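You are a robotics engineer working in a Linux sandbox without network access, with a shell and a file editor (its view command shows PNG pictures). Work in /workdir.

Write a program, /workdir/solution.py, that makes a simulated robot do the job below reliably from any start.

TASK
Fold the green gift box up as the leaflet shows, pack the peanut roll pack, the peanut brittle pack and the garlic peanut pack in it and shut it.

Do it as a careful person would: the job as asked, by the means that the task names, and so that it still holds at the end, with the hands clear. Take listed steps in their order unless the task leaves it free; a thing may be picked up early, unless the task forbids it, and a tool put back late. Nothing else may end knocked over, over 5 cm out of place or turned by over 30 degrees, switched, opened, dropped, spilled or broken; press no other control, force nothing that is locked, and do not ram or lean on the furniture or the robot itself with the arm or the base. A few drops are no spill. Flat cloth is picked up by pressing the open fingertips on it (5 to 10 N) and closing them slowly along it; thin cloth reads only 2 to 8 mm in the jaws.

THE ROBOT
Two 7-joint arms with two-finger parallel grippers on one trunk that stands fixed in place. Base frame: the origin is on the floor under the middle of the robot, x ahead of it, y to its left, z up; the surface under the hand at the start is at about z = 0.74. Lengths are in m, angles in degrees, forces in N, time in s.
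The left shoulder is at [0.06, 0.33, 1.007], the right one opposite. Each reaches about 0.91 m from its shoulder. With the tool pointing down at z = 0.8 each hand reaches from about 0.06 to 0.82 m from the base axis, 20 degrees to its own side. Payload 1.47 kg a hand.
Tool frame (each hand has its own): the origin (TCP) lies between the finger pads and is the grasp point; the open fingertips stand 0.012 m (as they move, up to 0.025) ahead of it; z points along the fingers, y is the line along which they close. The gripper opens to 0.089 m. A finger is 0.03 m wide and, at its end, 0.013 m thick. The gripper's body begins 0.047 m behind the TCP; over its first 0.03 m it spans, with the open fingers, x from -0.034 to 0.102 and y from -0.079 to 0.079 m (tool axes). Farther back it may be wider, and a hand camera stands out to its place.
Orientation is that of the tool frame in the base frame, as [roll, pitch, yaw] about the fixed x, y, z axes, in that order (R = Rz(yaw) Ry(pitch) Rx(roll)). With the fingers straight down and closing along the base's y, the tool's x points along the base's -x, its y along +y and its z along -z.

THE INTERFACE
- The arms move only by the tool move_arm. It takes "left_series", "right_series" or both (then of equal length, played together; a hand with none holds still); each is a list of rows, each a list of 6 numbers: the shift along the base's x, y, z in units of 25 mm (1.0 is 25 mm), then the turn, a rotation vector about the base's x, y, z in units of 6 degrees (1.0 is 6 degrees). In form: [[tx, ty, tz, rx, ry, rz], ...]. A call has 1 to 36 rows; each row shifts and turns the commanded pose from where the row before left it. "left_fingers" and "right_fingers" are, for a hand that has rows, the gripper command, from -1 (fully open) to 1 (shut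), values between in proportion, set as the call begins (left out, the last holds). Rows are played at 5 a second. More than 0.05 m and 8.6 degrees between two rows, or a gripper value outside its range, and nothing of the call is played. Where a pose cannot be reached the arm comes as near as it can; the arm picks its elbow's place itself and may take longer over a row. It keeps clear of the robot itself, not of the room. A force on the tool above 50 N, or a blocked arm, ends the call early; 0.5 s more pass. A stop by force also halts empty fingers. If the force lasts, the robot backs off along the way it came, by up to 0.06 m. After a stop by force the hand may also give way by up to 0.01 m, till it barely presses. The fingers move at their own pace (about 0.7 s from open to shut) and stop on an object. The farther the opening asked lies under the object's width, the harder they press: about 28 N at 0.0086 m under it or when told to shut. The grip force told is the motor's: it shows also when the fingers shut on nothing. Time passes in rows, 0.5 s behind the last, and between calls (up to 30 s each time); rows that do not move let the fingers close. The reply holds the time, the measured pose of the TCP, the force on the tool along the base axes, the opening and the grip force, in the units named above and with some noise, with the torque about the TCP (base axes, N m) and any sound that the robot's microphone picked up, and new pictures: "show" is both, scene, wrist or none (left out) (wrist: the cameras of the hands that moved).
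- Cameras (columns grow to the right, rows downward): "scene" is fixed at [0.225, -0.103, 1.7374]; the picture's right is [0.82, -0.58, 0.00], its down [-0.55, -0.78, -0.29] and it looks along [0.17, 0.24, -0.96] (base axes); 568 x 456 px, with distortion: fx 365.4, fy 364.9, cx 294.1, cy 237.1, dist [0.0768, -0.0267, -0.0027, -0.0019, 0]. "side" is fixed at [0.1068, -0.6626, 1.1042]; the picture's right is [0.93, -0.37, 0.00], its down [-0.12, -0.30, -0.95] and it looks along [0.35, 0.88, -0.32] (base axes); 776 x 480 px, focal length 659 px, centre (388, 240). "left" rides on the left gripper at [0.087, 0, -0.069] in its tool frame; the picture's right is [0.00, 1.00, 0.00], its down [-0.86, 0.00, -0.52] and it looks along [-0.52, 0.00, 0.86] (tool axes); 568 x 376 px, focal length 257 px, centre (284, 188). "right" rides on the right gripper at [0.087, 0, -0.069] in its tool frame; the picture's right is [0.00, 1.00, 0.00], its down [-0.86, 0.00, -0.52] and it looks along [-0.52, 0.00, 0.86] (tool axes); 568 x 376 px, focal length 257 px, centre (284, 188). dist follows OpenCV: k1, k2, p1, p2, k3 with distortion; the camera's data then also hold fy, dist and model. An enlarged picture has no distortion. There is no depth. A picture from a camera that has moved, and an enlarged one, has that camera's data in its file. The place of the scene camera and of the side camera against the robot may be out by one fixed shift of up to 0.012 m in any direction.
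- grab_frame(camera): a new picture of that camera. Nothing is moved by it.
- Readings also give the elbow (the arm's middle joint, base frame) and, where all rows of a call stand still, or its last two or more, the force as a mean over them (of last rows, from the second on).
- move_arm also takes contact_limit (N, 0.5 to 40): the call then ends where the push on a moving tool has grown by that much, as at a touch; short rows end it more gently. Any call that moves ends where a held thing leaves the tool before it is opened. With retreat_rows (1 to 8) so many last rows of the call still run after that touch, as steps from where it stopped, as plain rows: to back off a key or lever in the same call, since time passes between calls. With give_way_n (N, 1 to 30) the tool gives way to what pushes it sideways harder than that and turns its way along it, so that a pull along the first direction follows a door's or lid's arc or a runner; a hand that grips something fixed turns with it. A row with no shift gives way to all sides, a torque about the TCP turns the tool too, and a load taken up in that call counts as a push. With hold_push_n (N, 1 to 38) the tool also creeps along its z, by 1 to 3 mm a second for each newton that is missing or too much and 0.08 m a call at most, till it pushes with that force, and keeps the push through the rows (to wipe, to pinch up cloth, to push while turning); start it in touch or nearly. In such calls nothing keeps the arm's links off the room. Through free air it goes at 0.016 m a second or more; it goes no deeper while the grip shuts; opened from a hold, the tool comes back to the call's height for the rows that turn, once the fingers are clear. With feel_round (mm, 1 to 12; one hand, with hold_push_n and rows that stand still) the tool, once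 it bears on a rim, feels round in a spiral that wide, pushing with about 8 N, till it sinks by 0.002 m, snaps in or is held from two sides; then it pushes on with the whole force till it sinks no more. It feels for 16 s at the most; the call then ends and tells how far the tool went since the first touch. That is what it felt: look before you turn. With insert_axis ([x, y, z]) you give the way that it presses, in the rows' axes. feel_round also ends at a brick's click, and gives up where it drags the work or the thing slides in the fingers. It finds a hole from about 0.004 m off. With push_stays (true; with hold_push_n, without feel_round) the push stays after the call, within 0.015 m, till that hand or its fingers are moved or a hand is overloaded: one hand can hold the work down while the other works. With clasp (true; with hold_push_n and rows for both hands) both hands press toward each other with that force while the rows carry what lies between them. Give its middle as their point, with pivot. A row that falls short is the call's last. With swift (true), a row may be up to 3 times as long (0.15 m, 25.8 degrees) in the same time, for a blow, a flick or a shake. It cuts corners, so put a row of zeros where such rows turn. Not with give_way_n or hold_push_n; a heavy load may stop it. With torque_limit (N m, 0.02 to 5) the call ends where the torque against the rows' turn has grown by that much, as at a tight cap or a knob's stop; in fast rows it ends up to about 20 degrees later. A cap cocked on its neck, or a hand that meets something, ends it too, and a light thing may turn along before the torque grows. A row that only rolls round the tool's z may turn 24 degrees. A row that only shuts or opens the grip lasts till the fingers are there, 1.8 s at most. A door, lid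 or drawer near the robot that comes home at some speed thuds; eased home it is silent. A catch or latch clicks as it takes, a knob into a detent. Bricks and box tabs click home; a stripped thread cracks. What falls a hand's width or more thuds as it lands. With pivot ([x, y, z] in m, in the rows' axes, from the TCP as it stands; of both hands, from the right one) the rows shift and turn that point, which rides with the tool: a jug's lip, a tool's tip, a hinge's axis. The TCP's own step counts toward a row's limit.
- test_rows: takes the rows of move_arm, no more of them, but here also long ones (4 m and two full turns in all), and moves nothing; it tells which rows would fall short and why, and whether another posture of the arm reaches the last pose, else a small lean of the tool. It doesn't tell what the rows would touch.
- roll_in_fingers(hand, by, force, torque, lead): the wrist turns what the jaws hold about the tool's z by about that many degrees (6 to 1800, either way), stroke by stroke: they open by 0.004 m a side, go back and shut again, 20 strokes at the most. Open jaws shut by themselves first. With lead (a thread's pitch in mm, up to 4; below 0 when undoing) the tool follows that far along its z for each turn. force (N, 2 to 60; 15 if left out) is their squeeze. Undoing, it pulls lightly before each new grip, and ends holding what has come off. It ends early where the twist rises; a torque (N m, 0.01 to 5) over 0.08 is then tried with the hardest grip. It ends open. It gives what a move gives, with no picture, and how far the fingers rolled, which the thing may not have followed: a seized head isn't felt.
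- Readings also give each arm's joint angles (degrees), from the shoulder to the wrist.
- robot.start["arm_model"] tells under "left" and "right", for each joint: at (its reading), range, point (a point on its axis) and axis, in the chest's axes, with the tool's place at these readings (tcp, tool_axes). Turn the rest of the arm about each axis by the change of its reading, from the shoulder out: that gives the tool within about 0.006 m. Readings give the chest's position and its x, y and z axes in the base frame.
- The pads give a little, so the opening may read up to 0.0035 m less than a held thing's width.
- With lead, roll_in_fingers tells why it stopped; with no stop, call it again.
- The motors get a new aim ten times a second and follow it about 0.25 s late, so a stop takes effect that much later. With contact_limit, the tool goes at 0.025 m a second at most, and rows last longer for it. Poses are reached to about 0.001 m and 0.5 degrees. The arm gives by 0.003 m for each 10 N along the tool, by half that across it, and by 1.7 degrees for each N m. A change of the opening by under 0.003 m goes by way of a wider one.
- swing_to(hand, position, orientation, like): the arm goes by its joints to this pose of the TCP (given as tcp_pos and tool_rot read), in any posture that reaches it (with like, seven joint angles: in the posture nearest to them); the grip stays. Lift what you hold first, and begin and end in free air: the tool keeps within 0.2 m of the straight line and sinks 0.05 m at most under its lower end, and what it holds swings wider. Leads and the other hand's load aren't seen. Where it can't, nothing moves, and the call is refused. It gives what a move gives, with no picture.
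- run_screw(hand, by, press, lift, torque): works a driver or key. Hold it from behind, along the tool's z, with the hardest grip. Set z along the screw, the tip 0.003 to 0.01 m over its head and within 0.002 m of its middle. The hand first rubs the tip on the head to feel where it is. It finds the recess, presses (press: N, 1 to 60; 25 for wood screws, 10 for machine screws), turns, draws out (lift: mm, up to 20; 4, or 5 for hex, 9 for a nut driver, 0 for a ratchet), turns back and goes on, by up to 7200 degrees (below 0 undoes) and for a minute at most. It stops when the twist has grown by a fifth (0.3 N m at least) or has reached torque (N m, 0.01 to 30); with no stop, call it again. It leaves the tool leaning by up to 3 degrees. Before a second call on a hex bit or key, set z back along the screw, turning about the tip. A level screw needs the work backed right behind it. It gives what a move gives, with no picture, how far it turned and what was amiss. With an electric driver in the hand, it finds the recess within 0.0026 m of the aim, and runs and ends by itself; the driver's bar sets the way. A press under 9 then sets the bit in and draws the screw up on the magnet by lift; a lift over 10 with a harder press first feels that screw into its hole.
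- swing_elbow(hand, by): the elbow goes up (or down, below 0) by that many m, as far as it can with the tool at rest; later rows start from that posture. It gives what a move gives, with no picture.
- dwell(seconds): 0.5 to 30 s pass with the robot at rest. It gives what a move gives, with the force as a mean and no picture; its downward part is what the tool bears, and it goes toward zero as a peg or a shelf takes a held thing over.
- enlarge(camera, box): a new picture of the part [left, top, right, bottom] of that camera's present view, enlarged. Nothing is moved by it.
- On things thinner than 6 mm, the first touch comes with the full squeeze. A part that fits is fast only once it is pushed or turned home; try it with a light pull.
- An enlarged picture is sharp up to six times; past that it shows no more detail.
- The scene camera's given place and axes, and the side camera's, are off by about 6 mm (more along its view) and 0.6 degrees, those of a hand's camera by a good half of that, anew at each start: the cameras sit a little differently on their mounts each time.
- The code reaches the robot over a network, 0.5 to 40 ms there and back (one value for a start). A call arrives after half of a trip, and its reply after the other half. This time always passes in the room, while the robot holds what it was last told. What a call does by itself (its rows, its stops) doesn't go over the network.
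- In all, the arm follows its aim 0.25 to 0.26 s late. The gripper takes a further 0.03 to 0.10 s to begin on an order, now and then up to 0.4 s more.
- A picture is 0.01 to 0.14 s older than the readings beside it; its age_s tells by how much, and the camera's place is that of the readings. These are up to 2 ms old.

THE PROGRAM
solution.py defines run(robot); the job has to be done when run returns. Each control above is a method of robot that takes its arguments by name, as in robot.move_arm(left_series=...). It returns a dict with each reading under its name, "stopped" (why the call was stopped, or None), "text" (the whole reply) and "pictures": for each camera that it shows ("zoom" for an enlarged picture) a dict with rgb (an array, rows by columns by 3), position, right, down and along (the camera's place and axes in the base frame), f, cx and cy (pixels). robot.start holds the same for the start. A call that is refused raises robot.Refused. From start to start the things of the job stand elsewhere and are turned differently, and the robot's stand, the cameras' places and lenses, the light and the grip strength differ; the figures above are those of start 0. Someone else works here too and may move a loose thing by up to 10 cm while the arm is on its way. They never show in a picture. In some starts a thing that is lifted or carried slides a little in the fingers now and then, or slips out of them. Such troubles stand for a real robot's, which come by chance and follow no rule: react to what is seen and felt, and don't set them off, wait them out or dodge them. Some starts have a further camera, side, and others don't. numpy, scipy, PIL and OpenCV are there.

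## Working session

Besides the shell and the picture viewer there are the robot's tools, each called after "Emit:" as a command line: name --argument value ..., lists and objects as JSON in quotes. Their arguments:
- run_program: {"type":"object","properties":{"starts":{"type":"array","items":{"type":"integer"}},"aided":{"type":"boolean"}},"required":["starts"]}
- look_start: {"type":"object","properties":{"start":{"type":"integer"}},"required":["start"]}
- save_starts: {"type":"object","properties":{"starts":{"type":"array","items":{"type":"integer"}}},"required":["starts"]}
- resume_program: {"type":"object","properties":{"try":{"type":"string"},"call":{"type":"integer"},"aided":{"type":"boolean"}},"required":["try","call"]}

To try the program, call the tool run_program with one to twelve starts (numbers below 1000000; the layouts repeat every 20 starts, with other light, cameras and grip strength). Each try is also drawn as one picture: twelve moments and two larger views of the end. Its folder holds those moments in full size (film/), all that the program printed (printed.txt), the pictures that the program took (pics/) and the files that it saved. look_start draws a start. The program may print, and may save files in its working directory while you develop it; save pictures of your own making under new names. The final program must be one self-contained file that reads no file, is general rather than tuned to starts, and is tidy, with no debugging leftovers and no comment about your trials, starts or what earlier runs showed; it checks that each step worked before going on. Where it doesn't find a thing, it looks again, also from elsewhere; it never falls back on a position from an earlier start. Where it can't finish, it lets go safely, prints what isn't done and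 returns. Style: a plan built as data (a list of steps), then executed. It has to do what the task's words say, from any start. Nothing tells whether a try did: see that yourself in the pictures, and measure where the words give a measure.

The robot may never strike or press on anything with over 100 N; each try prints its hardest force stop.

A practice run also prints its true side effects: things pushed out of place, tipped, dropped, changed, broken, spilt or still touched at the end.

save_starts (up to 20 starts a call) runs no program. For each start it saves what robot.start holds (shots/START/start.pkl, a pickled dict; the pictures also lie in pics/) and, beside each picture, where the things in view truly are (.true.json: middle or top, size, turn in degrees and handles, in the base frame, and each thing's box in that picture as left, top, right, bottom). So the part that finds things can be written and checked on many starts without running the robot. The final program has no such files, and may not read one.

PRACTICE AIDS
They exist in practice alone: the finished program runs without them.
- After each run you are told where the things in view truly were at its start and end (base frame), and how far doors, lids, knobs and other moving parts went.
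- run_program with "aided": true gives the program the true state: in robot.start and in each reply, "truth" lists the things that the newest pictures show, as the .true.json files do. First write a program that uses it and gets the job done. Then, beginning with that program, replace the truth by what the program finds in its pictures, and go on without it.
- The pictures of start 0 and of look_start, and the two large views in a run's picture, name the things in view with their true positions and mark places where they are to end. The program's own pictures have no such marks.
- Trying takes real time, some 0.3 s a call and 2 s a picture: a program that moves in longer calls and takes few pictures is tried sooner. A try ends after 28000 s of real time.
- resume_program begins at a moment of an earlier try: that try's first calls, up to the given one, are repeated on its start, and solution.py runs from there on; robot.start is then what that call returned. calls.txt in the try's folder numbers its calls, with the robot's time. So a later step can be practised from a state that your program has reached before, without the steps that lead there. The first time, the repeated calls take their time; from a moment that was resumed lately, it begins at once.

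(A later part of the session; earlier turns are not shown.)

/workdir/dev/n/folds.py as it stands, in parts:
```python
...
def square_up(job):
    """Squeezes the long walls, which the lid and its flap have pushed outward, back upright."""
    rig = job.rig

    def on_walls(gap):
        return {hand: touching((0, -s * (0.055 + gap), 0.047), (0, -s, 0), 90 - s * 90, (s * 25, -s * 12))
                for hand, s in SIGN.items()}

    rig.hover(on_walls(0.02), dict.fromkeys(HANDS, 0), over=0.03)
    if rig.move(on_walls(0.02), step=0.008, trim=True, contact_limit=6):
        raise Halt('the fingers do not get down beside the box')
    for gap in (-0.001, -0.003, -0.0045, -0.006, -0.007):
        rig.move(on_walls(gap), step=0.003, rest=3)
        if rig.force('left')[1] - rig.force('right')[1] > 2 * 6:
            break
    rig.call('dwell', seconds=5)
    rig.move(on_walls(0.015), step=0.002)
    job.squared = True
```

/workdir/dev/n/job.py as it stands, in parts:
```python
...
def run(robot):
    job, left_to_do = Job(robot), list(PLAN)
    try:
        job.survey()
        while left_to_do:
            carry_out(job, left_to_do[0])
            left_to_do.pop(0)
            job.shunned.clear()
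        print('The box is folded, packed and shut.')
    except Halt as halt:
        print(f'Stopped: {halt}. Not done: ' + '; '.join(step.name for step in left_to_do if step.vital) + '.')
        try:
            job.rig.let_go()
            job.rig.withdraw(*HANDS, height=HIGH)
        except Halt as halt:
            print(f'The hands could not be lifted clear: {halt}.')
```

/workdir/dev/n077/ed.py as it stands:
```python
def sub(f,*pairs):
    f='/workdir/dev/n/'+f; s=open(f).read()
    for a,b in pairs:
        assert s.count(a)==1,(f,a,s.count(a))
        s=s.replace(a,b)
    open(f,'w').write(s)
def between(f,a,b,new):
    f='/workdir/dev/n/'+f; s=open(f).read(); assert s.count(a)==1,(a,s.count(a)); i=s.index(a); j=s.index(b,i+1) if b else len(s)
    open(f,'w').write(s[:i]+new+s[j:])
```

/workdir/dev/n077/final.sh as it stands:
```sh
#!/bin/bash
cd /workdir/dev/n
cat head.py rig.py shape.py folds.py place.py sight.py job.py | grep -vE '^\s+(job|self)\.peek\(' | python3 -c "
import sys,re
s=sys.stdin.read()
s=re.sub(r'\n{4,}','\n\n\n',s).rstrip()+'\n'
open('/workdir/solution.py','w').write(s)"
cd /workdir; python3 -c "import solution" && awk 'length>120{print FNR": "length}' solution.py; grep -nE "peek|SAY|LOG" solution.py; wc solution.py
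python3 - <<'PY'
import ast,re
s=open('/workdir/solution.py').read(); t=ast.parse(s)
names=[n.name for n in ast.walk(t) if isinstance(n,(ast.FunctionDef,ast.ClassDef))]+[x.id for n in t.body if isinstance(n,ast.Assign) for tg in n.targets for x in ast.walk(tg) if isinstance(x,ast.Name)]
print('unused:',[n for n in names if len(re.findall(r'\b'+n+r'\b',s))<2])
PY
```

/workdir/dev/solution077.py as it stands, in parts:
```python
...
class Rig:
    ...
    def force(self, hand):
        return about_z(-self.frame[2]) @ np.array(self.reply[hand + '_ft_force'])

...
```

Emit:
run_program --starts '[1036,49,58,43]' --aided true

```text
start 1036: the program ran to its end; ended at 357 s after 219 calls; force stops 0; side effects: none; picture: runs/081_start1036/film.png
truly, at the start (base frame, m): green gift box middle [0.371, 0.064, 0.741], turned -79.0 degrees; peanut roll pack middle [0.399, -0.278, 0.754], turned -94.0 degrees; green gift box inside top [0.375, 0.065, 0.742], turned -79.0 degrees; peanut brittle pack middle [0.48, -0.286, 0.754], turned -97.0 degrees; garlic peanut pack middle [0.562, -0.295, 0.754], turned -100.0 degrees; green gift box back wall middle [0.451, 0.081, 0.741], turned to -0.0 degrees (shut 90.0, open 0.0); green gift box lid middle [0.531, 0.096, 0.741], turned to -0.0 degrees (shut 90.0, open 0.0); green gift box right back ear middle [0.472, -0.032, 0.741], turned to 0.0 degrees (shut 90.0, open 0.0); green gift box left back ear middle [0.427, 0.192, 0.741], turned to 0.0 degrees (shut 90.0, open 0.0); green gift box right lid wing middle [0.553, -0.007, 0.741], turned to 0.0 degrees (shut 90.0, open 0.0); green gift box left lid wing middle [0.511, 0.201, 0.741], turned to 0.0 degrees (shut 90.0, open 0.0); green gift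 box right outer wall middle [0.395, -0.055, 0.741], turned to -0.0 degrees (shut 90.0, open 0.0); green gift box left outer wall middle [0.347, 0.184, 0.741], turned to -0.0 degrees (shut 90.0, open 0.0); green gift box tuck flap middle [0.607, 0.112, 0.741], turned to -0.0 degrees (shut 90.0, open 0.0); green gift box front wall middle [0.291, 0.048, 0.741], turned to 0.0 degrees (shut 90.0, open 0.0); green gift box right wall top middle [0.401, -0.085, 0.741], turned to 0.0 degrees (shut 90.0, open 0.0)
truly, at the end (base frame, m): green gift box middle [0.371, 0.064, 0.741], turned -79.0 degrees; peanut roll pack middle [0.42, -0.28, 0.754], turned -97.0 degrees; green gift box inside top [0.375, 0.065, 0.742], turned -79.0 degrees; peanut brittle pack middle [0.484, -0.287, 0.754], turned -98.0 degrees; garlic peanut pack middle [0.55, -0.298, 0.754], turned -98.0 degrees; snack tray middle [0.48, -0.286, 0.746], turned -96.0 degrees; green gift box right inner wall middle [0.407, -0.115, 0.741], turned to 0.0 degrees (shut 90.0, open 0.0); green gift box right wall top middle [0.401, -0.085, 0.741], turned to 0.0 degrees (shut 90.0, open 0.0); green gift box right outer wall middle [0.395, -0.055, 0.741], turned to -0.0 degrees (shut 90.0, open 0.0); green gift box right front ear middle [0.315, -0.063, 0.741], turned to -0.0 degrees (shut 90.0, open 0.0); green gift box right back ear middle [0.472, -0.032, 0.741], turned to 0.0 degrees (shut 90.0, open 0.0); green gift box left inner wall middle [0.335, 0.244, 0.741], turned to 0.0 degrees (shut 90.0, open 0.0); green gift box right lid wing middle [0.553, -0.007, 0.741], turned to 0.0 degrees (shut 90.0, open 0.0); green gift box left wall top middle [0.341, 0.214, 0.741], turned to 0.0 degrees (shut 90.0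, open 0.0); large pastry sheet middle [0.744, -0.27, 0.756]; green gift box left outer wall middle [0.347, 0.184, 0.741], turned to -0.0 degrees (shut 90.0, open 0.0)
truly, parts that move: green gift box back wall turns from 90 (shut) to 0 (open) degrees: -0 at the start, -0 to -0 on the way, -0 at the end; green gift box lid turns from 90 (shut) to 0 (open) degrees: -0 at the start, -0 to -0 on the way, -0 at the end; green gift box right back ear turns from 90 (shut) to 0 (open) degrees: 0 at the start, 0 to 0 on the way, 0 at the end; green gift box left back ear turns from 90 (shut) to 0 (open) degrees: 0 at the start, 0 to 0 on the way, 0 at the end; green gift box right lid wing turns from 90 (shut) to 0 (open) degrees: 0 at the start, 0 to 0 on the way, 0 at the end; green gift box left lid wing turns from 90 (shut) to 0 (open) degrees: 0 at the start, 0 to 0 on the way, 0 at the end; green gift box right outer wall turns from 90 (shut) to 0 (open) degrees: -0 at the start, -0 to -0 on the way, -0 at the end; green gift box left outer wall turns from 90 (shut) to 0 (open) degrees: -0 at the start, -0 to -0 on the way, -0 at the end

start 49: the program ran to its end; ended at 310 s after 201 calls; force stops 0; side effects: none; picture: runs/081_start49/film.png
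truly, at the start (base frame, m): green gift box middle [0.54, 0.117, 0.741], turned -52.0 degrees; peanut roll pack middle [0.665, -0.211, 0.754], turned -173.0 degrees; green gift box inside top [0.543, 0.12, 0.742], turned -52.0 degrees; peanut brittle pack middle [0.672, -0.293, 0.754], turned -176.0 degrees; garlic peanut pack middle [0.678, -0.374, 0.754], turned -179.0 degrees; green gift box left front ear middle [0.406, 0.157, 0.741], turned to -0.0 degrees (shut 90.0, open 0.0); green gift box front wall middle [0.476, 0.067, 0.741], turned to 0.0 degrees (shut 90.0, open 0.0); green gift box left outer wall middle [0.464, 0.213, 0.741], turned to -0.0 degrees (shut 90.0, open 0.0); green gift box left wall top middle [0.445, 0.237, 0.741], turned to 0.0 degrees (shut 90.0, open 0.0); green gift box left inner wall middle [0.426, 0.261, 0.741], turned to 0.0 degrees (shut 90.0, open 0.0); green gift box left back ear middle [0.532, 0.257, 0.741], turned to 0.0 degrees (shut 90.0, open 0.0); green gift box back wall middle [0.604, 0.168, 0.741], turned to -0.0 degrees (shut 90.0, open 0.0); green gift box right front ear middle [0.548, -0.022, 0.741], turned to -0.0 degrees (shut 90.0, open 0.0); green gift box right outer wall middle [0.615, 0.022, 0.741], turned to -0.0 degrees (shut 90.0, open 0.0); green gift box right wall top middle [0.635, -0.002, 0.741], turned to 0.0 degrees (shut 90.0, open 0.0); green gift box right back ear middle [0.674, 0.078, 0.741], turned to 0.0 degrees (shut 90.0, open 0.0)
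truly, at the end (base frame, m): green gift box middle [0.54, 0.117, 0.741], turned -52.0 degrees; peanut roll pack middle [0.664, -0.226, 0.754], turned -175.0 degrees; green gift box inside top [0.543, 0.12, 0.742], turned -52.0 degrees; peanut brittle pack middle [0.672, -0.297, 0.754], turned -175.0 degrees; garlic peanut pack middle [0.677, -0.369, 0.754], turned -175.0 degrees; snack tray middle [0.672, -0.292, 0.746], turned -175.0 degrees; large pastry sheet middle [0.844, -0.32, 0.756]; green gift box right inner wall middle [0.653, -0.026, 0.741], turned to 0.0 degrees (shut 90.0, open 0.0); green gift box right wall top middle [0.635, -0.002, 0.741], turned to 0.0 degrees (shut 90.0, open 0.0); blue pastry board middle [0.88, -0.32, 0.748], turned -90.0 degrees; green gift box right front ear middle [0.548, -0.022, 0.741], turned to -0.0 degrees (shut 90.0, open 0.0); green gift box right outer wall middle [0.615, 0.022, 0.741], turned to -0.0 degrees (shut 90.0, open 0.0); green gift box right back ear middle [0.674, 0.078, 0.741], turned to 0.0 degrees (shut 90.0, open 0.0); green gift box left lid wing middle [0.602, 0.303, 0.741], turned to 0.0 degrees (shut 90.0, open 0.0); green gift box left back ear middle [0.532, 0.257, 0.741], turned to 0.0 degrees (shut 90.0, open 0.0); green gift box left inner wall middle [0.426, 0.261, 0.741], turned to 0.0 degrees (shut 90.0, open 0.0)
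truly, parts that move: green gift box left front ear turns from 90 (shut) to 0 (open) degrees: -0 at the start, -0 to -0 on the way, -0 at the end; green gift box front wall turns from 90 (shut) to 0 (open) degrees: 0 at the start, 0 to 0 on the way, 0 at the end; green gift box left outer wall turns from 90 (shut) to 0 (open) degrees: -0 at the start, -0 to -0 on the way, -0 at the end; green gift box left wall top turns from 90 (shut) to 0 (open) degrees: 0 at the start, 0 to 0 on the way, 0 at the end; green gift box left inner wall turns from 90 (shut) to 0 (open) degrees: 0 at the start, 0 to 0 on the way, 0 at the end; green gift box left back ear turns from 90 (shut) to 0 (open) degrees: 0 at the start, 0 to 0 on the way, 0 at the end; green gift box back wall turns from 90 (shut) to 0 (open) degrees: -0 at the start, -0 to -0 on the way, -0 at the end; green gift box right front ear turns from 90 (shut) to 0 (open) degrees: -0 at the start, -0 to -0 on the way, -0 at the end

start 58: the program ran to its end; ended at 443 s after 272 calls; force stops 0; side effects: none; picture: runs/081_start58/film.png
truly, at the start (base frame, m): green gift box middle [0.442, 0.178, 0.741], turned -114.0 degrees; peanut roll pack middle [0.439, -0.123, 0.754], turned -101.0 degrees; green gift box inside top [0.446, 0.177, 0.742], turned -114.0 degrees; peanut brittle pack middle [0.519, -0.142, 0.754], turned -104.0 degrees; garlic peanut pack middle [0.599, -0.161, 0.754], turned -107.0 degrees; snack tray middle [0.519, -0.142, 0.746], turned -103.0 degrees; green gift box right inner wall middle [0.369, 0.01, 0.741], turned to 0.0 degrees (shut 90.0, open 0.0); green gift box right back ear middle [0.47, 0.041, 0.741], turned to 0.0 degrees (shut 90.0, open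 0.0); green gift box right wall top middle [0.381, 0.038, 0.741], turned to 0.0 degrees (shut 90.0, open 0.0); green gift box right lid wing middle [0.551, 0.015, 0.741], turned to 0.0 degrees (shut 90.0, open 0.0); green gift box front wall middle [0.367, 0.211, 0.741], turned to 0.0 degrees (shut 90.0, open 0.0); green gift box right outer wall middle [0.394, 0.066, 0.741], turned to -0.0 degrees (shut 90.0, open 0.0); green gift box back wall middle [0.518, 0.145, 0.741], turned to -0.0 degrees (shut 90.0, open 0.0); green gift box right front ear middle [0.323, 0.105, 0.741], turned to -0.0 degrees (shut 90.0, open 0.0); green gift box left outer wall middle [0.491, 0.29, 0.741], turned to -0.0 degrees (shut 90.0, open 0.0); green gift box left front ear middle [0.414, 0.315, 0.741], turned to -0.0 degrees (shut 90.0, open 0.0)
truly, at the end (base frame, m): green gift box middle [0.442, 0.178, 0.741], turned -114.0 degrees; peanut roll pack middle [0.45, -0.121, 0.754], turned -105.0 degrees; green gift box inside top [0.446, 0.177, 0.742], turned -114.0 degrees; peanut brittle pack middle [0.521, -0.142, 0.754], turned -105.0 degrees; garlic peanut pack middle [0.601, -0.165, 0.754], turned -104.0 degrees; snack tray middle [0.519, -0.142, 0.746], turned -103.0 degrees; green gift box right inner wall middle [0.369, 0.01, 0.741], turned to 0.0 degrees (shut 90.0, open 0.0); green gift box right back ear middle [0.47, 0.041, 0.741], turned to 0.0 degrees (shut 90.0, open 0.0); green gift box right lid wing middle [0.551, 0.015, 0.741], turned to 0.0 degrees (shut 90.0, open 0.0); green gift box right wall top middle [0.381, 0.038, 0.741], turned to 0.0 degrees (shut 90.0, open 0.0); green gift box right outer wall middle [0.394, 0.066, 0.741], turned to -0.0 degrees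 (shut 90.0, open 0.0); green gift box right front ear middle [0.323, 0.105, 0.741], turned to -0.0 degrees (shut 90.0, open 0.0); green gift box lid middle [0.592, 0.113, 0.741], turned to -0.0 degrees (shut 90.0, open 0.0); green gift box back wall middle [0.518, 0.145, 0.741], turned to -0.0 degrees (shut 90.0, open 0.0); green gift box tuck flap middle [0.663, 0.082, 0.741], turned to -0.0 degrees (shut 90.0, open 0.0); green gift box left front ear middle [0.414, 0.315, 0.741], turned to -0.0 degrees (shut 90.0, open 0.0)
truly, parts that move: green gift box right inner wall turns from 90 (shut) to 0 (open) degrees: 0 at the start, 0 to 0 on the way, 0 at the end; green gift box right back ear turns from 90 (shut) to 0 (open) degrees: 0 at the start, 0 to 0 on the way, 0 at the end; green gift box right wall top turns from 90 (shut) to 0 (open) degrees: 0 at the start, 0 to 0 on the way, 0 at the end; green gift box right lid wing turns from 90 (shut) to 0 (open) degrees: 0 at the start, 0 to 0 on the way, 0 at the end; green gift box front wall turns from 90 (shut) to 0 (open) degrees: 0 at the start, 0 to 0 on the way, 0 at the end; green gift box right outer wall turns from 90 (shut) to 0 (open) degrees: -0 at the start, -0 to -0 on the way, -0 at the end; green gift box back wall turns from 90 (shut) to 0 (open) degrees: -0 at the start, -0 to -0 on the way, -0 at the end; green gift box right front ear turns from 90 (shut) to 0 (open) degrees: -0 at the start, -0 to -0 on the way, -0 at the end

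start 43: the program ran to its end; ended at 347 s after 220 calls; force stops 0; side effects: none; picture: runs/081_start43/film.png
truly, at the start (base frame, m): green gift box middle [0.397, 0.196, 0.741], turned -76.0 degrees; peanut roll pack middle [0.473, -0.286, 0.754], turned 52.0 degrees; green gift box inside top [0.401, 0.197, 0.742], turned -76.0 degrees; peanut brittle pack middle [0.411, -0.233, 0.754], turned 49.0 degrees; garlic peanut pack middle [0.348, -0.179, 0.754], turned 46.0 degrees; green gift box back wall middle [0.477, 0.216, 0.741], turned to -0.0 degrees (shut 90.0, open 0.0); green gift box right outer wall middle [0.428, 0.078, 0.741], turned to -0.0 degrees (shut 90.0, open 0.0); green gift box right back ear middle [0.504, 0.105, 0.741], turned to 0.0 degrees (shut 90.0, open 0.0); green gift box right wall top middle [0.435, 0.048, 0.741], turned to 0.0 degrees (shut 90.0, open 0.0); green gift box front wall middle [0.318, 0.175, 0.741], turned to 0.0 degrees (shut 90.0, open 0.0); green gift box right front ear middle [0.348, 0.065, 0.741], turned to -0.0 degrees (shut 90.0, open 0.0); green gift box right inner wall middle [0.443, 0.018, 0.741], turned to 0.0 degrees (shut 90.0, open 0.0); snack tray middle [0.411, -0.233, 0.746], turned 50.0 degrees; green gift box lid middle [0.555, 0.236, 0.741], turned to -0.0 degrees (shut 90.0, open 0.0); green gift box right lid wing middle [0.583, 0.134, 0.741], turned to 0.0 degrees (shut 90.0, open 0.0); green gift box left back ear middle [0.447, 0.326, 0.741], turned to 0.0 degrees (shut 90.0, open 0.0)
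truly, at the end (base frame, m): green gift box middle [0.397, 0.196, 0.741], turned -76.0 degrees; peanut roll pack middle [0.472, -0.293, 0.754], turned 48.0 degrees; green gift box inside top [0.401, 0.197, 0.742], turned -76.0 degrees; peanut brittle pack middle [0.413, -0.235, 0.754], turned 47.0 degrees; garlic peanut pack middle [0.367, -0.193, 0.754], turned 49.0 degrees; snack tray middle [0.411, -0.232, 0.746], turned 50.0 degrees; large pastry sheet middle [0.694, -0.27, 0.756]; blue pastry board middle [0.73, -0.27, 0.748], turned -90.0 degrees; green gift box left inner wall middle [0.352, 0.373, 0.741], turned to 0.0 degrees (shut 90.0, open 0.0); green gift box right inner wall middle [0.443, 0.018, 0.741], turned to 0.0 degrees (shut 90.0, open 0.0); green gift box left wall top middle [0.359, 0.344, 0.741], turned to 0.0 degrees (shut 90.0, open 0.0); green gift box left outer wall middle [0.367, 0.314, 0.741], turned to -0.0 degrees (shut 90.0, open 0.0); green gift box left back ear middle [0.447, 0.326, 0.741], turned to 0.0 degrees (shut 90.0, open 0.0); green gift box right wall top middle [0.435, 0.048, 0.741], turned to 0.0 degrees (shut 90.0, open 0.0); green gift box left front ear middle [0.291, 0.287, 0.741], turned to -0.0 degrees (shut 90.0, open 0.0); green gift box left lid wing middle [0.53, 0.339, 0.741], turned to 0.0 degrees (shut 90.0, open 0.0)
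truly, parts that move: green gift box back wall turns from 90 (shut) to 0 (open) degrees: -0 at the start, -0 to -0 on the way, -0 at the end; green gift box right outer wall turns from 90 (shut) to 0 (open) degrees: -0 at the start, -0 to -0 on the way, -0 at the end; green gift box right back ear turns from 90 (shut) to 0 (open) degrees: 0 at the start, 0 to 0 on the way, 0 at the end; green gift box right wall top turns from 90 (shut) to 0 (open) degrees: 0 at the start, 0 to 0 on the way, 0 at the end; green gift box front wall turns from 90 (shut) to 0 (open) degrees: 0 at the start, 0 to 0 on the way, 0 at the end; green gift box right front ear turns from 90 (shut) to 0 (open) degrees: -0 at the start, -0 to -0 on the way, -0 at the end; green gift box right inner wall turns from 90 (shut) to 0 (open) degrees: 0 at the start, 0 to 0 on the way, 0 at the end; green gift box lid turns from 90 (shut) to 0 (open) degrees: -0 at the start, -0 to -0 on the way, -0 at the end
```

```bash
cd /workdir && cp dev/solution077.py solution.py; for d in runs/081_*; do echo "== $d"; grep -v "^   pack" $d/log.txt | cut -c1-190; done
```

```text
== runs/081_start1036
survey q0.99 [371.  65. -79.] (array([0.1, 1.2]), np.float64(0.3))
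## set roll 0.012 ([('roll', [-1, -55, 0], 0, 0), ('peanut', [-1, 82, 0], -3, 0)], [0.48, -0.286, 0.754])
   halt the fingers do not pass round the roll pack ([('roll', [-2, -83, 0], 0, 0), ('peanut', [-1, 82, 0], -3, 0)], [0.48, -0.286, 0.754])
   picked at try 1
## set roll 0.006 ([('roll', [-3, -49, 0], 0, 0), ('peanut', [-1, 82, 0], -3, 0)], [0.48, -0.286, 0.754])
   halt the fingers do not pass round the roll pack ([('roll', [-5, -78, 0], 1, 0), ('peanut', [-2, 81, 0], -3, 0)], [0.481, -0.287, 0.754])
   picked at try 1
## set garlic 0.002 ([('roll', [-5, -76, 0], 1, 0), ('peanut', [2, 44, 0], 0, 0)], [0.481, -0.287, 0.754])
   halt the fingers do not pass round the garlic pack ([('roll', [-5, -75, 0], 1, 0), ('peanut', [2, 71, 0], -1, 0)], [0.48, -0.287, 0.754])
   picked at try 1
## set roll 0.018 ([('roll', [0, -60, 0], 0, 0), ('peanut', [2, 71, 0], -1, 0)], [0.48, -0.287, 0.754])
   picked at try 0
== runs/081_start43
survey q0.99 [398. 196. -76.] (array([ 0.7, -0.5]), np.float64(0.4))
## set roll 0.006 ([('roll', [-2, -48, 0], 0, 0), ('peanut', [-1, 83, 0], -3, 0)], [0.411, -0.233, 0.754])
   halt the fingers do not pass round the roll pack ([('roll', [-4, -76, 0], -1, 0), ('peanut', [-1, 82, 0], -3, 0)], [0.411, -0.232, 0.754])
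   picked at try 1
## set roll 0.002 ([('roll', [-1, -45, 0], 0, 0), ('peanut', [-1, 83, 0], -3, 0)], [0.411, -0.233, 0.754])
   halt the fingers do not pass round the roll pack ([('roll', [-2, -71, 0], 0, 0), ('peanut', [-1, 82, 0], -3, 0)], [0.411, -0.232, 0.754])
   picked at try 1
## set garlic 0.018 ([('roll', [-2, -72, 0], 0, 0), ('peanut', [0, 60, 0], 0, 0)], [0.411, -0.232, 0.754])
   picked at try 0
## set roll 0.012 ([('roll', [-3, -54, 0], 0, 0), ('peanut', [-1, 62, 0], 2, 0)], [0.413, -0.235, 0.754])
   halt the fingers do not pass round the roll pack ([('roll', [-3, -82, 0], 0, 0), ('peanut', [-1, 62, 0], 2, 0)], [0.413, -0.235, 0.754])
   picked at try 1
== runs/081_start49
survey q0.99 [540. 118. -52.] (array([-0.3,  1.1]), np.float64(0.5))
## set roll 0.018 ([('roll', [0, -59, 0], -1, 0), ('peanut', [0, 81, 0], -3, 0)], [0.672, -0.293, 0.754])
   picked at try 0
## set roll 0.012 ([('roll', [0, -53, 0], 0, 0), ('peanut', [1, 77, 0], -4, 0)], [0.672, -0.297, 0.754])
   halt the fingers do not pass round the roll pack ([('roll', [1, -83, 0], 0, 0), ('peanut', [1, 77, 0], -4, 0)], [0.672, -0.297, 0.754])
   picked at try 1
## set garlic 0.006 ([('roll', [1, -83, 0], 0, 0), ('peanut', [2, 47, 0], 0, 0)], [0.672, -0.297, 0.754])
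   halt the fingers do not pass round the garlic pack ([('roll', [1, -83, 0], 0, 0), ('peanut', [2, 74, 0], 0, 0)], [0.672, -0.297, 0.754])
   picked at try 1
## set roll 0.002 ([('roll', [1, -44, 0], 0, 0), ('peanut', [1, 72, 0], 0, 0)], [0.672, -0.297, 0.754])
   halt the fingers do not pass round the roll pack ([('roll', [1, -71, 0], 0, 0), ('peanut', [1, 72, 0], 0, 0)], [0.672, -0.297, 0.754])
   picked at try 1
== runs/081_start58
survey q1.00 [ 442.  177. -113.] (array([-0.2, -1.1]), np.float64(0.5))
## set roll 0.002 ([('roll', [-3, -43, 0], 0, 0), ('peanut', [-1, 82, 0], -3, 0)], [0.519, -0.142, 0.754])
   halt the fingers do not pass round the roll pack ([('roll', [-3, -43, 0], 0, 0), ('peanut', [-1, 82, 0], -3, 0)], [0.519, -0.142, 0.754])
   halt the fingers do not pass round the roll pack ([('roll', [-3, -44, 0], 0, 0), ('peanut', [-2, 82, 0], -3, 0)], [0.519, -0.142, 0.754])
   halt the fingers do not pass round the roll pack ([('roll', [-3, -72, 0], 0, 0), ('peanut', [-2, 82, 0], -3, 0)], [0.519, -0.142, 0.754])
## set roll 0.018 ([('roll', [-2, -60, 0], 0, 0), ('peanut', [-2, 82, 0], -3, 0)], [0.519, -0.142, 0.754])
   halt the fingers do not pass round the roll pack ([('roll', [-1, -90, 0], 1, 0), ('peanut', [-3, 80, 0], -2, 0)], [0.521, -0.142, 0.754])
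   picked at try 1
## set garlic 0.012 ([('roll', [-1, -90, 0], 2, 0), ('peanut', [2, 54, 0], 0, 0)], [0.521, -0.142, 0.754])
   halt the fingers do not pass round the garlic pack ([('roll', [-1, -90, 0], 2, 0), ('peanut', [2, 83, 0], 0, 0)], [0.521, -0.142, 0.754])
   picked at try 1
## set roll 0.006 ([('roll', [-2, -48, 0], 0, 0), ('peanut', [2, 83, 0], 1, 0)], [0.521, -0.142, 0.754])
   halt the fingers do not pass round the roll pack ([('roll', [-3, -74, 0], 0, 0), ('peanut', [2, 83, 0], 1, 0)], [0.521, -0.142, 0.754])
   picked at try 1
```

```bash
cd /workdir/dev/n && python3 - <<'E'
from ed import *
sub('folds.py',("if rig.force('left')[1] - rig.force('right')[1] > 2 * 6:","if (rig.force('left')[1] - rig.force('right')[1]) / 2 > 6:"))
sub('job.py',("""        print(f'Stopped: {halt}. Not done: ' + '; '.join(step.name for step in left_to_do if step.vital) + '.')
""","""        undone = dict.fromkeys(step.name for step in left_to_do if step.vital)
        print(f'Stopped: {halt}. Not done: ' + '; '.join(undone) + '.')
"""))
E
./final.sh; cd /workdir; cp solution.py dev/solution082.py; rm -rf dev/n082; cp -r dev/n dev/n082; diff dev/solution077.py solution.py
```

```text
 1825 10621 88151 solution.py
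unused: ['run']
794c794
< PACK_LEAN = 8
---
> PACK_LEAN, RAKE_LEAN = 8, 25
803a804,811
> def easiest(poses):
>     return min(poses, key=lambda pose: strain('right', pose, np.array([WORLD]))[0])
> 
> 
> def same_place(pack, before):
>     return np.linalg.norm(pack.foot - before.foot) < 0.008 and abs(wrap(2 * (pack.yaw - before.yaw))) < 20
> 
> 
809,819c817,827
< def slide_clear(rig, top):
<     """Slides the pack whose top is there away from whatever one of the fingertips has come down on."""
<     rig.move({'right': shifted(rig.present('right'), 0, 0, -0.002)}, rest=3)
<     across = rig.tool('right')[1][:, 1]
<     blocked = np.sign(np.cross(across, (0, 0, 1)) @ rig.reply['right_torque'])
<     shut = top._replace(tip=TIP)
<     rig.move({'right': shifted(top, 0, 0, 0.025)}, step=0.01)
<     rig.move({'right': shifted(shut, 0, 0, 0.008)}, step=0.004, grip={'right': 0}, trim=True)
<     if rig.move({'right': shifted(shut, 0, 0, -0.004)}, step=0.003, contact_limit=3):
<         away = -0.025 * blocked * about_z(-rig.frame[2]) @ across
<         rig.move({'right': shifted(rig.present('right'), *away[:2], 0)}, step=0.004, hold_push_n=4, trim=True)
---
> def rake_clear(rig, pack, side):
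>     """Hooks the edge of the shut fingertips behind that side of the pack and draws it away from its neighbour."""
>     out = vec(cos(side), sin(side), 0)
>     behind = pack.foot + (pack.size[1] / 2 + 0.003) * out + (0, 0, pack.size[2] - 0.006)
>     hook = rig.local(easiest(Pose(behind, side + k, -RAKE_LEAN * out[:2], (-0.015 * cos(k), 0, TIP[2]))
>                              for k in (0, 180)))
>     rig.move({'right': at_height(rig.present('right'), HIGH)}, step=0.04, exact=False)
>     rig.hover({'right': hook}, {'right': 0}, over=0.018)
>     stopped = rig.move({'right': hook}, step=0.003, contact_limit=3)
>     away = -0.028 * about_z(-rig.frame[2]) @ out
>     rig.move({'right': shifted(rig.present('right'), *away[:2], -0.001 * stopped)}, step=0.004, contact_limit=10)
823,825c831,833
< def pick_pack(job, name):
<     """Looks at the pack again from just above it, till it is still where it was last seen, and takes it."""
<     rig, pack = job.rig, job.search_for(name)
---
> def look_down_on(job, name, pack):
>     """Looks at the pack from just above it, till it is still where it was last seen."""
>     rig = job.rig
827,828c835
<         pose = min((grip_on(pack.size, pack.foot, pack.yaw + k) for k in (0, 180)),
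<                    key=lambda pose: strain('right', pose, np.array([WORLD]))[0])
---
>         pose = easiest(grip_on(pack.size, pack.foot, pack.yaw + k) for k in (0, 180))
831,835c838,846
<         if np.linalg.norm(pack.foot - before.foot) < 0.008 and abs(wrap(2 * (pack.yaw - before.yaw))) < 20:
<             break
<     else:
<         raise Halt(f'the {name} pack does not stay in its place')
<     pose = rig.local(grip_on(pack.size, pack.foot, pose.az + wrap(2 * (pack.yaw - pose.az)) / 2))
---
>         if same_place(pack, before):
>             return pack, pose.az + wrap(2 * (pack.yaw - pose.az)) / 2
>     raise Halt(f'the {name} pack does not stay in its place')
> 
> 
> def pick_pack(job, name):
>     rig = job.rig
>     pack, az = look_down_on(job, name, job.search_for(name))
>     pose = rig.local(grip_on(pack.size, pack.foot, az))
838c849,854
<         slide_clear(rig, pose._replace(point=pose.point + vec(0, 0, pack.size[2] - GRIP_ABOVE_FOOT)))
---
>         # The torque tells which fingertip has come down on something.
>         rig.move({'right': shifted(rig.present('right'), 0, 0, -0.002)}, rest=3)
>         blocked = az + 90 * np.sign(vec(cos(az), sin(az), 0) @ rig.reply['right_torque'])
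>         rig.move({'right': shifted(pose, 0, 0, 0.06)}, step=0.01)
>         if same_place(find_pack(job.view('right'), name) or pack, pack):
>             rake_clear(rig, pack, blocked)
1044a1061,1082
> 
> 
> def square_up(job):
>     """Squeezes the long walls, which the lid and its flap have pushed outward, back upright."""
>     rig = job.rig
> 
>     def on_walls(gap):
>         return {hand: touching((0, -s * (0.055 + gap), 0.047), (0, -s, 0), 90 - s * 90, (s * 25, -s * 12))
>                 for hand, s in SIGN.items()}
> 
>     rig.hover(on_walls(0.02), dict.fromkeys(HANDS, 0), over=0.03)
>     if rig.move(on_walls(0.02), step=0.008, trim=True, contact_limit=6):
>         raise Halt('the fingers do not get down beside the box')
>     for gap in (-0.001, -0.003, -0.0045, -0.006, -0.007):
>         rig.move(on_walls(gap), step=0.003, rest=3)
>         if (rig.force('left')[1] - rig.force('right')[1]) / 2 > 6:
>             break
>     rig.call('dwell', seconds=5)
>     rig.move(on_walls(0.015), step=0.002)
>     job.squared = True
> 
> 
1560c1598
<         self.closed_up = self.lid_home = False
---
>         self.closed_up = self.lid_home = self.squared = False
1734c1772,1773
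<     return [*wings, tuck, shut, press]
---
>     square = Step('square the long walls', square_up, lambda job: job.squared, tries=2, vital=False)
>     return [*wings, tuck, shut, press, square, shut]
1780c1819,1820
<         print(f'Stopped: {halt}. Not done: ' + '; '.join(step.name for step in left_to_do if step.vital) + '.')
---
>         undone = dict.fromkeys(step.name for step in left_to_do if step.vital)
>         print(f'Stopped: {halt}. Not done: ' + '; '.join(undone) + '.')
```

Emit:
run_program --starts '[2001,2003,2005,2006,2008,2009,2011,2013,2014,2016,2017,2018]'

```text
start 2001: the program ran to its end; ended at 1110 s after 525 calls; force stops 0; side effects: none; picture: runs/082_start2001/film.png
truly, at the start (base frame, m): green gift box middle [0.328, 0.211, 0.741], turned -109.0 degrees; peanut roll pack middle [0.349, -0.26, 0.754], turned -21.0 degrees; green gift box inside top [0.332, 0.21, 0.742], turned -109.0 degrees; peanut brittle pack middle [0.381, -0.184, 0.754], turned -24.0 degrees; garlic peanut pack middle [0.414, -0.109, 0.754], turned -27.0 degrees; large pastry sheet middle [0.694, -0.17, 0.756]; blue pastry board middle [0.73, -0.17, 0.748], turned -90.0 degrees; green gift box back wall middle [0.405, 0.185, 0.741], turned to -0.0 degrees (shut 90.0, open 0.0); green gift box lid middle [0.482, 0.159, 0.741], turned to -0.0 degrees (shut 90.0, open 0.0); green gift box right lid wing middle [0.449, 0.058, 0.741], turned to 0.0 degrees (shut 90.0, open 0.0); green gift box right back ear middle [0.367, 0.077, 0.741], turned to 0.0 degrees (shut 90.0, open 0.0); snack tray middle [0.381, -0.184, 0.746], turned -23.0 degrees; green gift box tuck flap middle [0.555, 0.133, 0.741], turned to -0.0 degrees (shut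 90.0, open 0.0); green gift box left lid wing middle [0.518, 0.259, 0.741], turned to 0.0 degrees (shut 90.0, open 0.0); green gift box left back ear middle [0.441, 0.293, 0.741], turned to 0.0 degrees (shut 90.0, open 0.0); green gift box right outer wall middle [0.288, 0.096, 0.741], turned to -0.0 degrees (shut 90.0, open 0.0)
truly, at the end (base frame, m): green gift box middle [0.484, 0.11, 0.741], turned -78.0 degrees; peanut roll pack middle [0.484, 0.163, 0.752], turned -169.0 degrees; green gift box inside top [0.488, 0.111, 0.742], turned -78.0 degrees; peanut brittle pack middle [0.491, 0.123, 0.752], turned -169.0 degrees; garlic peanut pack middle [0.502, 0.066, 0.752], turned 11.0 degrees; green gift box left wall top middle [0.466, 0.199, 0.798], turned to 87.0 degrees (shut 90.0, open 0.0); green gift box right wall top middle [0.502, 0.021, 0.798], turned to 84.3 degrees (shut 90.0, open 0.0); green gift box left back ear middle [0.495, 0.205, 0.768], turned to 89.5 degrees (shut 90.0, open 0.0); green gift box lid middle [0.485, 0.11, 0.796], turned to 92.0 degrees (shut 90.0, open 0.0); green gift box left lid wing middle [0.467, 0.194, 0.775], turned to 89.0 degrees (shut 90.0, open 0.0); gift box leaflet middle [0.755, 0.3, 0.873], turned -86.0 degrees; green gift box left inner wall middle [0.466, 0.197, 0.77], turned to 92.3 degrees (shut 90.0, open 0.0); green gift box left outer wall middle [0.465, 0.202, 0.77], turned to 89.5 degrees (shut 90.0, open 0.0); green gift box front wall middle [0.432, 0.099, 0.769], turned to 90.3 degrees (shut 90.0, open 0.0); green gift box tuck flap middle [0.434, 0.1, 0.768], turned to 87.5 degrees (shut 90.0, open 0.0); green gift box back wall middle [0.536, 0.121, 0.77], turned to 90.2 degrees (shut 90.0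, open 0.0)
truly, parts that move: green gift box back wall turns from 90 (shut) to 0 (open) degrees: -0 at the start, -0.1 to 150.2 on the way, 90.2 at the end; green gift box lid turns from 90 (shut) to 0 (open) degrees: -0 at the start, -54 to 96 on the way, 92 at the end; green gift box right lid wing turns from 90 (shut) to 0 (open) degrees: 0 at the start, 0 to 146.5 on the way, 88.3 at the end; green gift box right back ear turns from 90 (shut) to 0 (open) degrees: 0 at the start, -12.3 to 139.6 on the way, 89.5 at the end; green gift box tuck flap turns from 90 (shut) to 0 (open) degrees: -0 at the start, -40.4 to 133.1 on the way, 87.5 at the end; green gift box left lid wing turns from 90 (shut) to 0 (open) degrees: 0 at the start, 0 to 139.4 on the way, 89 at the end; green gift box left back ear turns from 90 (shut) to 0 (open) degrees: 0 at the start, -12.3 to 143 on the way, 89.5 at the end; green gift box right outer wall turns from 90 (shut) to 0 (open) degrees: -0 at the start, -1.8 to 90.4 on the way, 89.6 at the end
The box is folded, packed and shut.

start 2003: the program ran to its end; ended at 1108 s after 504 calls; force stops 0; side effects: none; picture: runs/082_start2003/film.png
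truly, at the start (base frame, m): green gift box middle [0.397, 0.196, 0.741], turned -76.0 degrees; peanut roll pack middle [0.473, -0.286, 0.754], turned 52.0 degrees; green gift box inside top [0.401, 0.197, 0.742], turned -76.0 degrees; peanut brittle pack middle [0.411, -0.233, 0.754], turned 49.0 degrees; garlic peanut pack middle [0.348, -0.179, 0.754], turned 46.0 degrees; green gift box back wall middle [0.477, 0.216, 0.741], turned to -0.0 degrees (shut 90.0, open 0.0); green gift box lid middle [0.555, 0.236, 0.741], turned to -0.0 degrees (shut 90.0, open 0.0); green gift box right back ear middle [0.504, 0.105, 0.741], turned to 0.0 degrees (shut 90.0, open 0.0); green gift box right lid wing middle [0.583, 0.134, 0.741], turned to 0.0 degrees (shut 90.0, open 0.0); green gift box left back ear middle [0.447, 0.326, 0.741], turned to 0.0 degrees (shut 90.0, open 0.0); green gift box left lid wing middle [0.53, 0.339, 0.741], turned to 0.0 degrees (shut 90.0, open 0.0); green gift box right outer wall middle [0.428, 0.078, 0.741], turned to -0.0 degrees (shut 90.0, open 0.0); green gift box tuck flap middle [0.63, 0.256, 0.741], turned to -0.0 degrees (shut 90.0, open 0.0); green gift box right wall top middle [0.435, 0.048, 0.741], turned to 0.0 degrees (shut 90.0, open 0.0); green gift box left outer wall middle [0.367, 0.314, 0.741], turned to -0.0 degrees (shut 90.0, open 0.0); green gift box front wall middle [0.318, 0.175, 0.741], turned to 0.0 degrees (shut 90.0, open 0.0)
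truly, at the end (base frame, m): green gift box middle [0.482, 0.026, 0.741], turned -83.0 degrees; peanut roll pack middle [0.484, 0.08, 0.752], turned -174.0 degrees; green gift box inside top [0.486, 0.027, 0.742], turned -83.0 degrees; peanut brittle pack middle [0.49, 0.039, 0.752], turned -174.0 degrees; garlic peanut pack middle [0.497, -0.021, 0.752], turned -174.0 degrees; green gift box left wall top middle [0.471, 0.117, 0.798], turned to 87.2 degrees (shut 90.0, open 0.0); green gift box right wall top middle [0.492, -0.064, 0.798], turned to 84.4 degrees (shut 90.0, open 0.0); green gift box left back ear middle [0.501, 0.12, 0.768], turned to 89.5 degrees (shut 90.0, open 0.0); green gift box left lid wing middle [0.472, 0.111, 0.775], turned to 89.0 degrees (shut 90.0, open 0.0); green gift box lid middle [0.483, 0.026, 0.796], turned to 92.3 degrees (shut 90.0, open 0.0); green gift box left inner wall middle [0.471, 0.114, 0.77], turned to 92.1 degrees (shut 90.0, open 0.0); green gift box left outer wall middle [0.471, 0.119, 0.77], turned to 89.5 degrees (shut 90.0, open 0.0); green gift box front wall middle [0.429, 0.02, 0.769], turned to 90.7 degrees (shut 90.0, open 0.0); green gift box tuck flap middle [0.431, 0.02, 0.769], turned to 87.2 degrees (shut 90.0, open 0.0); gift box leaflet middle [0.764, 0.102, 0.873], turned -93.0 degrees; green gift box right front ear middle [0.463, -0.068, 0.768], turned to 89.5 degrees (shut 90.0, open 0.0)
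truly, parts that move: green gift box back wall turns from 90 (shut) to 0 (open) degrees: -0 at the start, -0.2 to 151.4 on the way, 89.9 at the end; green gift box lid turns from 90 (shut) to 0 (open) degrees: -0 at the start, -54.1 to 96.4 on the way, 92.3 at the end; green gift box right back ear turns from 90 (shut) to 0 (open) degrees: 0 at the start, -14 to 147.2 on the way, 89.4 at the end; green gift box right lid wing turns from 90 (shut) to 0 (open) degrees: 0 at the start, 0 to 150.6 on the way, 89.7 at the end; green gift box left back ear turns from 90 (shut) to 0 (open) degrees: 0 at the start, -14 to 149.4 on the way, 89.5 at the end; green gift box left lid wing turns from 90 (shut) to 0 (open) degrees: 0 at the start, -1.8 to 141.2 on the way, 89 at the end; green gift box right outer wall turns from 90 (shut) to 0 (open) degrees: -0 at the start, -0.1 to 91.2 on the way, 89.6 at the end; green gift box tuck flap turns from 90 (shut) to 0 (open) degrees: -0 at the start, -37 to 133 on the way, 87.2 at the end
The box is folded, packed and shut.

start 2005: the program ran to its end; ended at 1111 s after 512 calls; force stops 0; side effects: none; picture: runs/082_start2005/film.png
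truly, at the start (base frame, m): green gift box middle [0.468, 0.118, 0.741], turned -73.0 degrees; peanut roll pack middle [0.457, -0.369, 0.754], turned -22.0 degrees; green gift box inside top [0.472, 0.119, 0.742], turned -73.0 degrees; peanut brittle pack middle [0.491, -0.294, 0.754], turned -25.0 degrees; garlic peanut pack middle [0.524, -0.219, 0.754], turned -28.0 degrees; green gift box front wall middle [0.39, 0.095, 0.741], turned to 0.0 degrees (shut 90.0, open 0.0); green gift box back wall middle [0.547, 0.141, 0.741], turned to -0.0 degrees (shut 90.0, open 0.0); green gift box left outer wall middle [0.433, 0.235, 0.741], turned to -0.0 degrees (shut 90.0, open 0.0); green gift box left front ear middle [0.358, 0.205, 0.741], turned to -0.0 degrees (shut 90.0, open 0.0); green gift box right outer wall middle [0.503, 0.001, 0.741], turned to -0.0 degrees (shut 90.0, open 0.0); snack tray middle [0.491, -0.294, 0.746], turned -24.0 degrees; green gift box right front ear middle [0.423, -0.014, 0.741], turned to -0.0 degrees (shut 90.0, open 0.0); green gift box left wall top middle [0.424, 0.265, 0.741], turned to 0.0 degrees (shut 90.0, open 0.0); green gift box left back ear middle [0.512, 0.251, 0.741], turned to 0.0 degrees (shut 90.0, open 0.0); green gift box right back ear middle [0.577, 0.031, 0.741], turned to 0.0 degrees (shut 90.0, open 0.0); green gift box right wall top middle [0.511, -0.028, 0.741], turned to 0.0 degrees (shut 90.0, open 0.0)
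truly, at the end (base frame, m): green gift box middle [0.469, 0.049, 0.741], turned -84.0 degrees; peanut roll pack middle [0.467, 0.107, 0.752], turned -175.0 degrees; green gift box inside top [0.473, 0.05, 0.742], turned -84.0 degrees; peanut brittle pack middle [0.47, 0.067, 0.752], turned 6.0 degrees; garlic peanut pack middle [0.477, 0.004, 0.752], turned 6.0 degrees; green gift box left wall top middle [0.459, 0.14, 0.798], turned to 86.7 degrees (shut 90.0, open 0.0); green gift box right wall top middle [0.478, -0.041, 0.798], turned to 84.9 degrees (shut 90.0, open 0.0); green gift box left back ear middle [0.489, 0.143, 0.768], turned to 89.5 degrees (shut 90.0, open 0.0); green gift box left lid wing middle [0.46, 0.134, 0.775], turned to 91.3 degrees (shut 90.0, open 0.0); green gift box lid middle [0.469, 0.05, 0.796], turned to 91.9 degrees (shut 90.0, open 0.0); green gift box left inner wall middle [0.459, 0.137, 0.77], turned to 92.5 degrees (shut 90.0, open 0.0); green gift box left outer wall middle [0.459, 0.142, 0.77], turned to 89.5 degrees (shut 90.0, open 0.0); green gift box front wall middle [0.415, 0.044, 0.769], turned to 90.2 degrees (shut 90.0, open 0.0); green gift box tuck flap middle [0.417, 0.044, 0.768], turned to 87.6 degrees (shut 90.0, open 0.0); green gift box right front ear middle [0.448, -0.044, 0.768], turned to 89.5 degrees (shut 90.0, open 0.0); green gift box right lid wing middle [0.478, -0.036, 0.775], turned to 88.2 degrees (shut 90.0, open 0.0)
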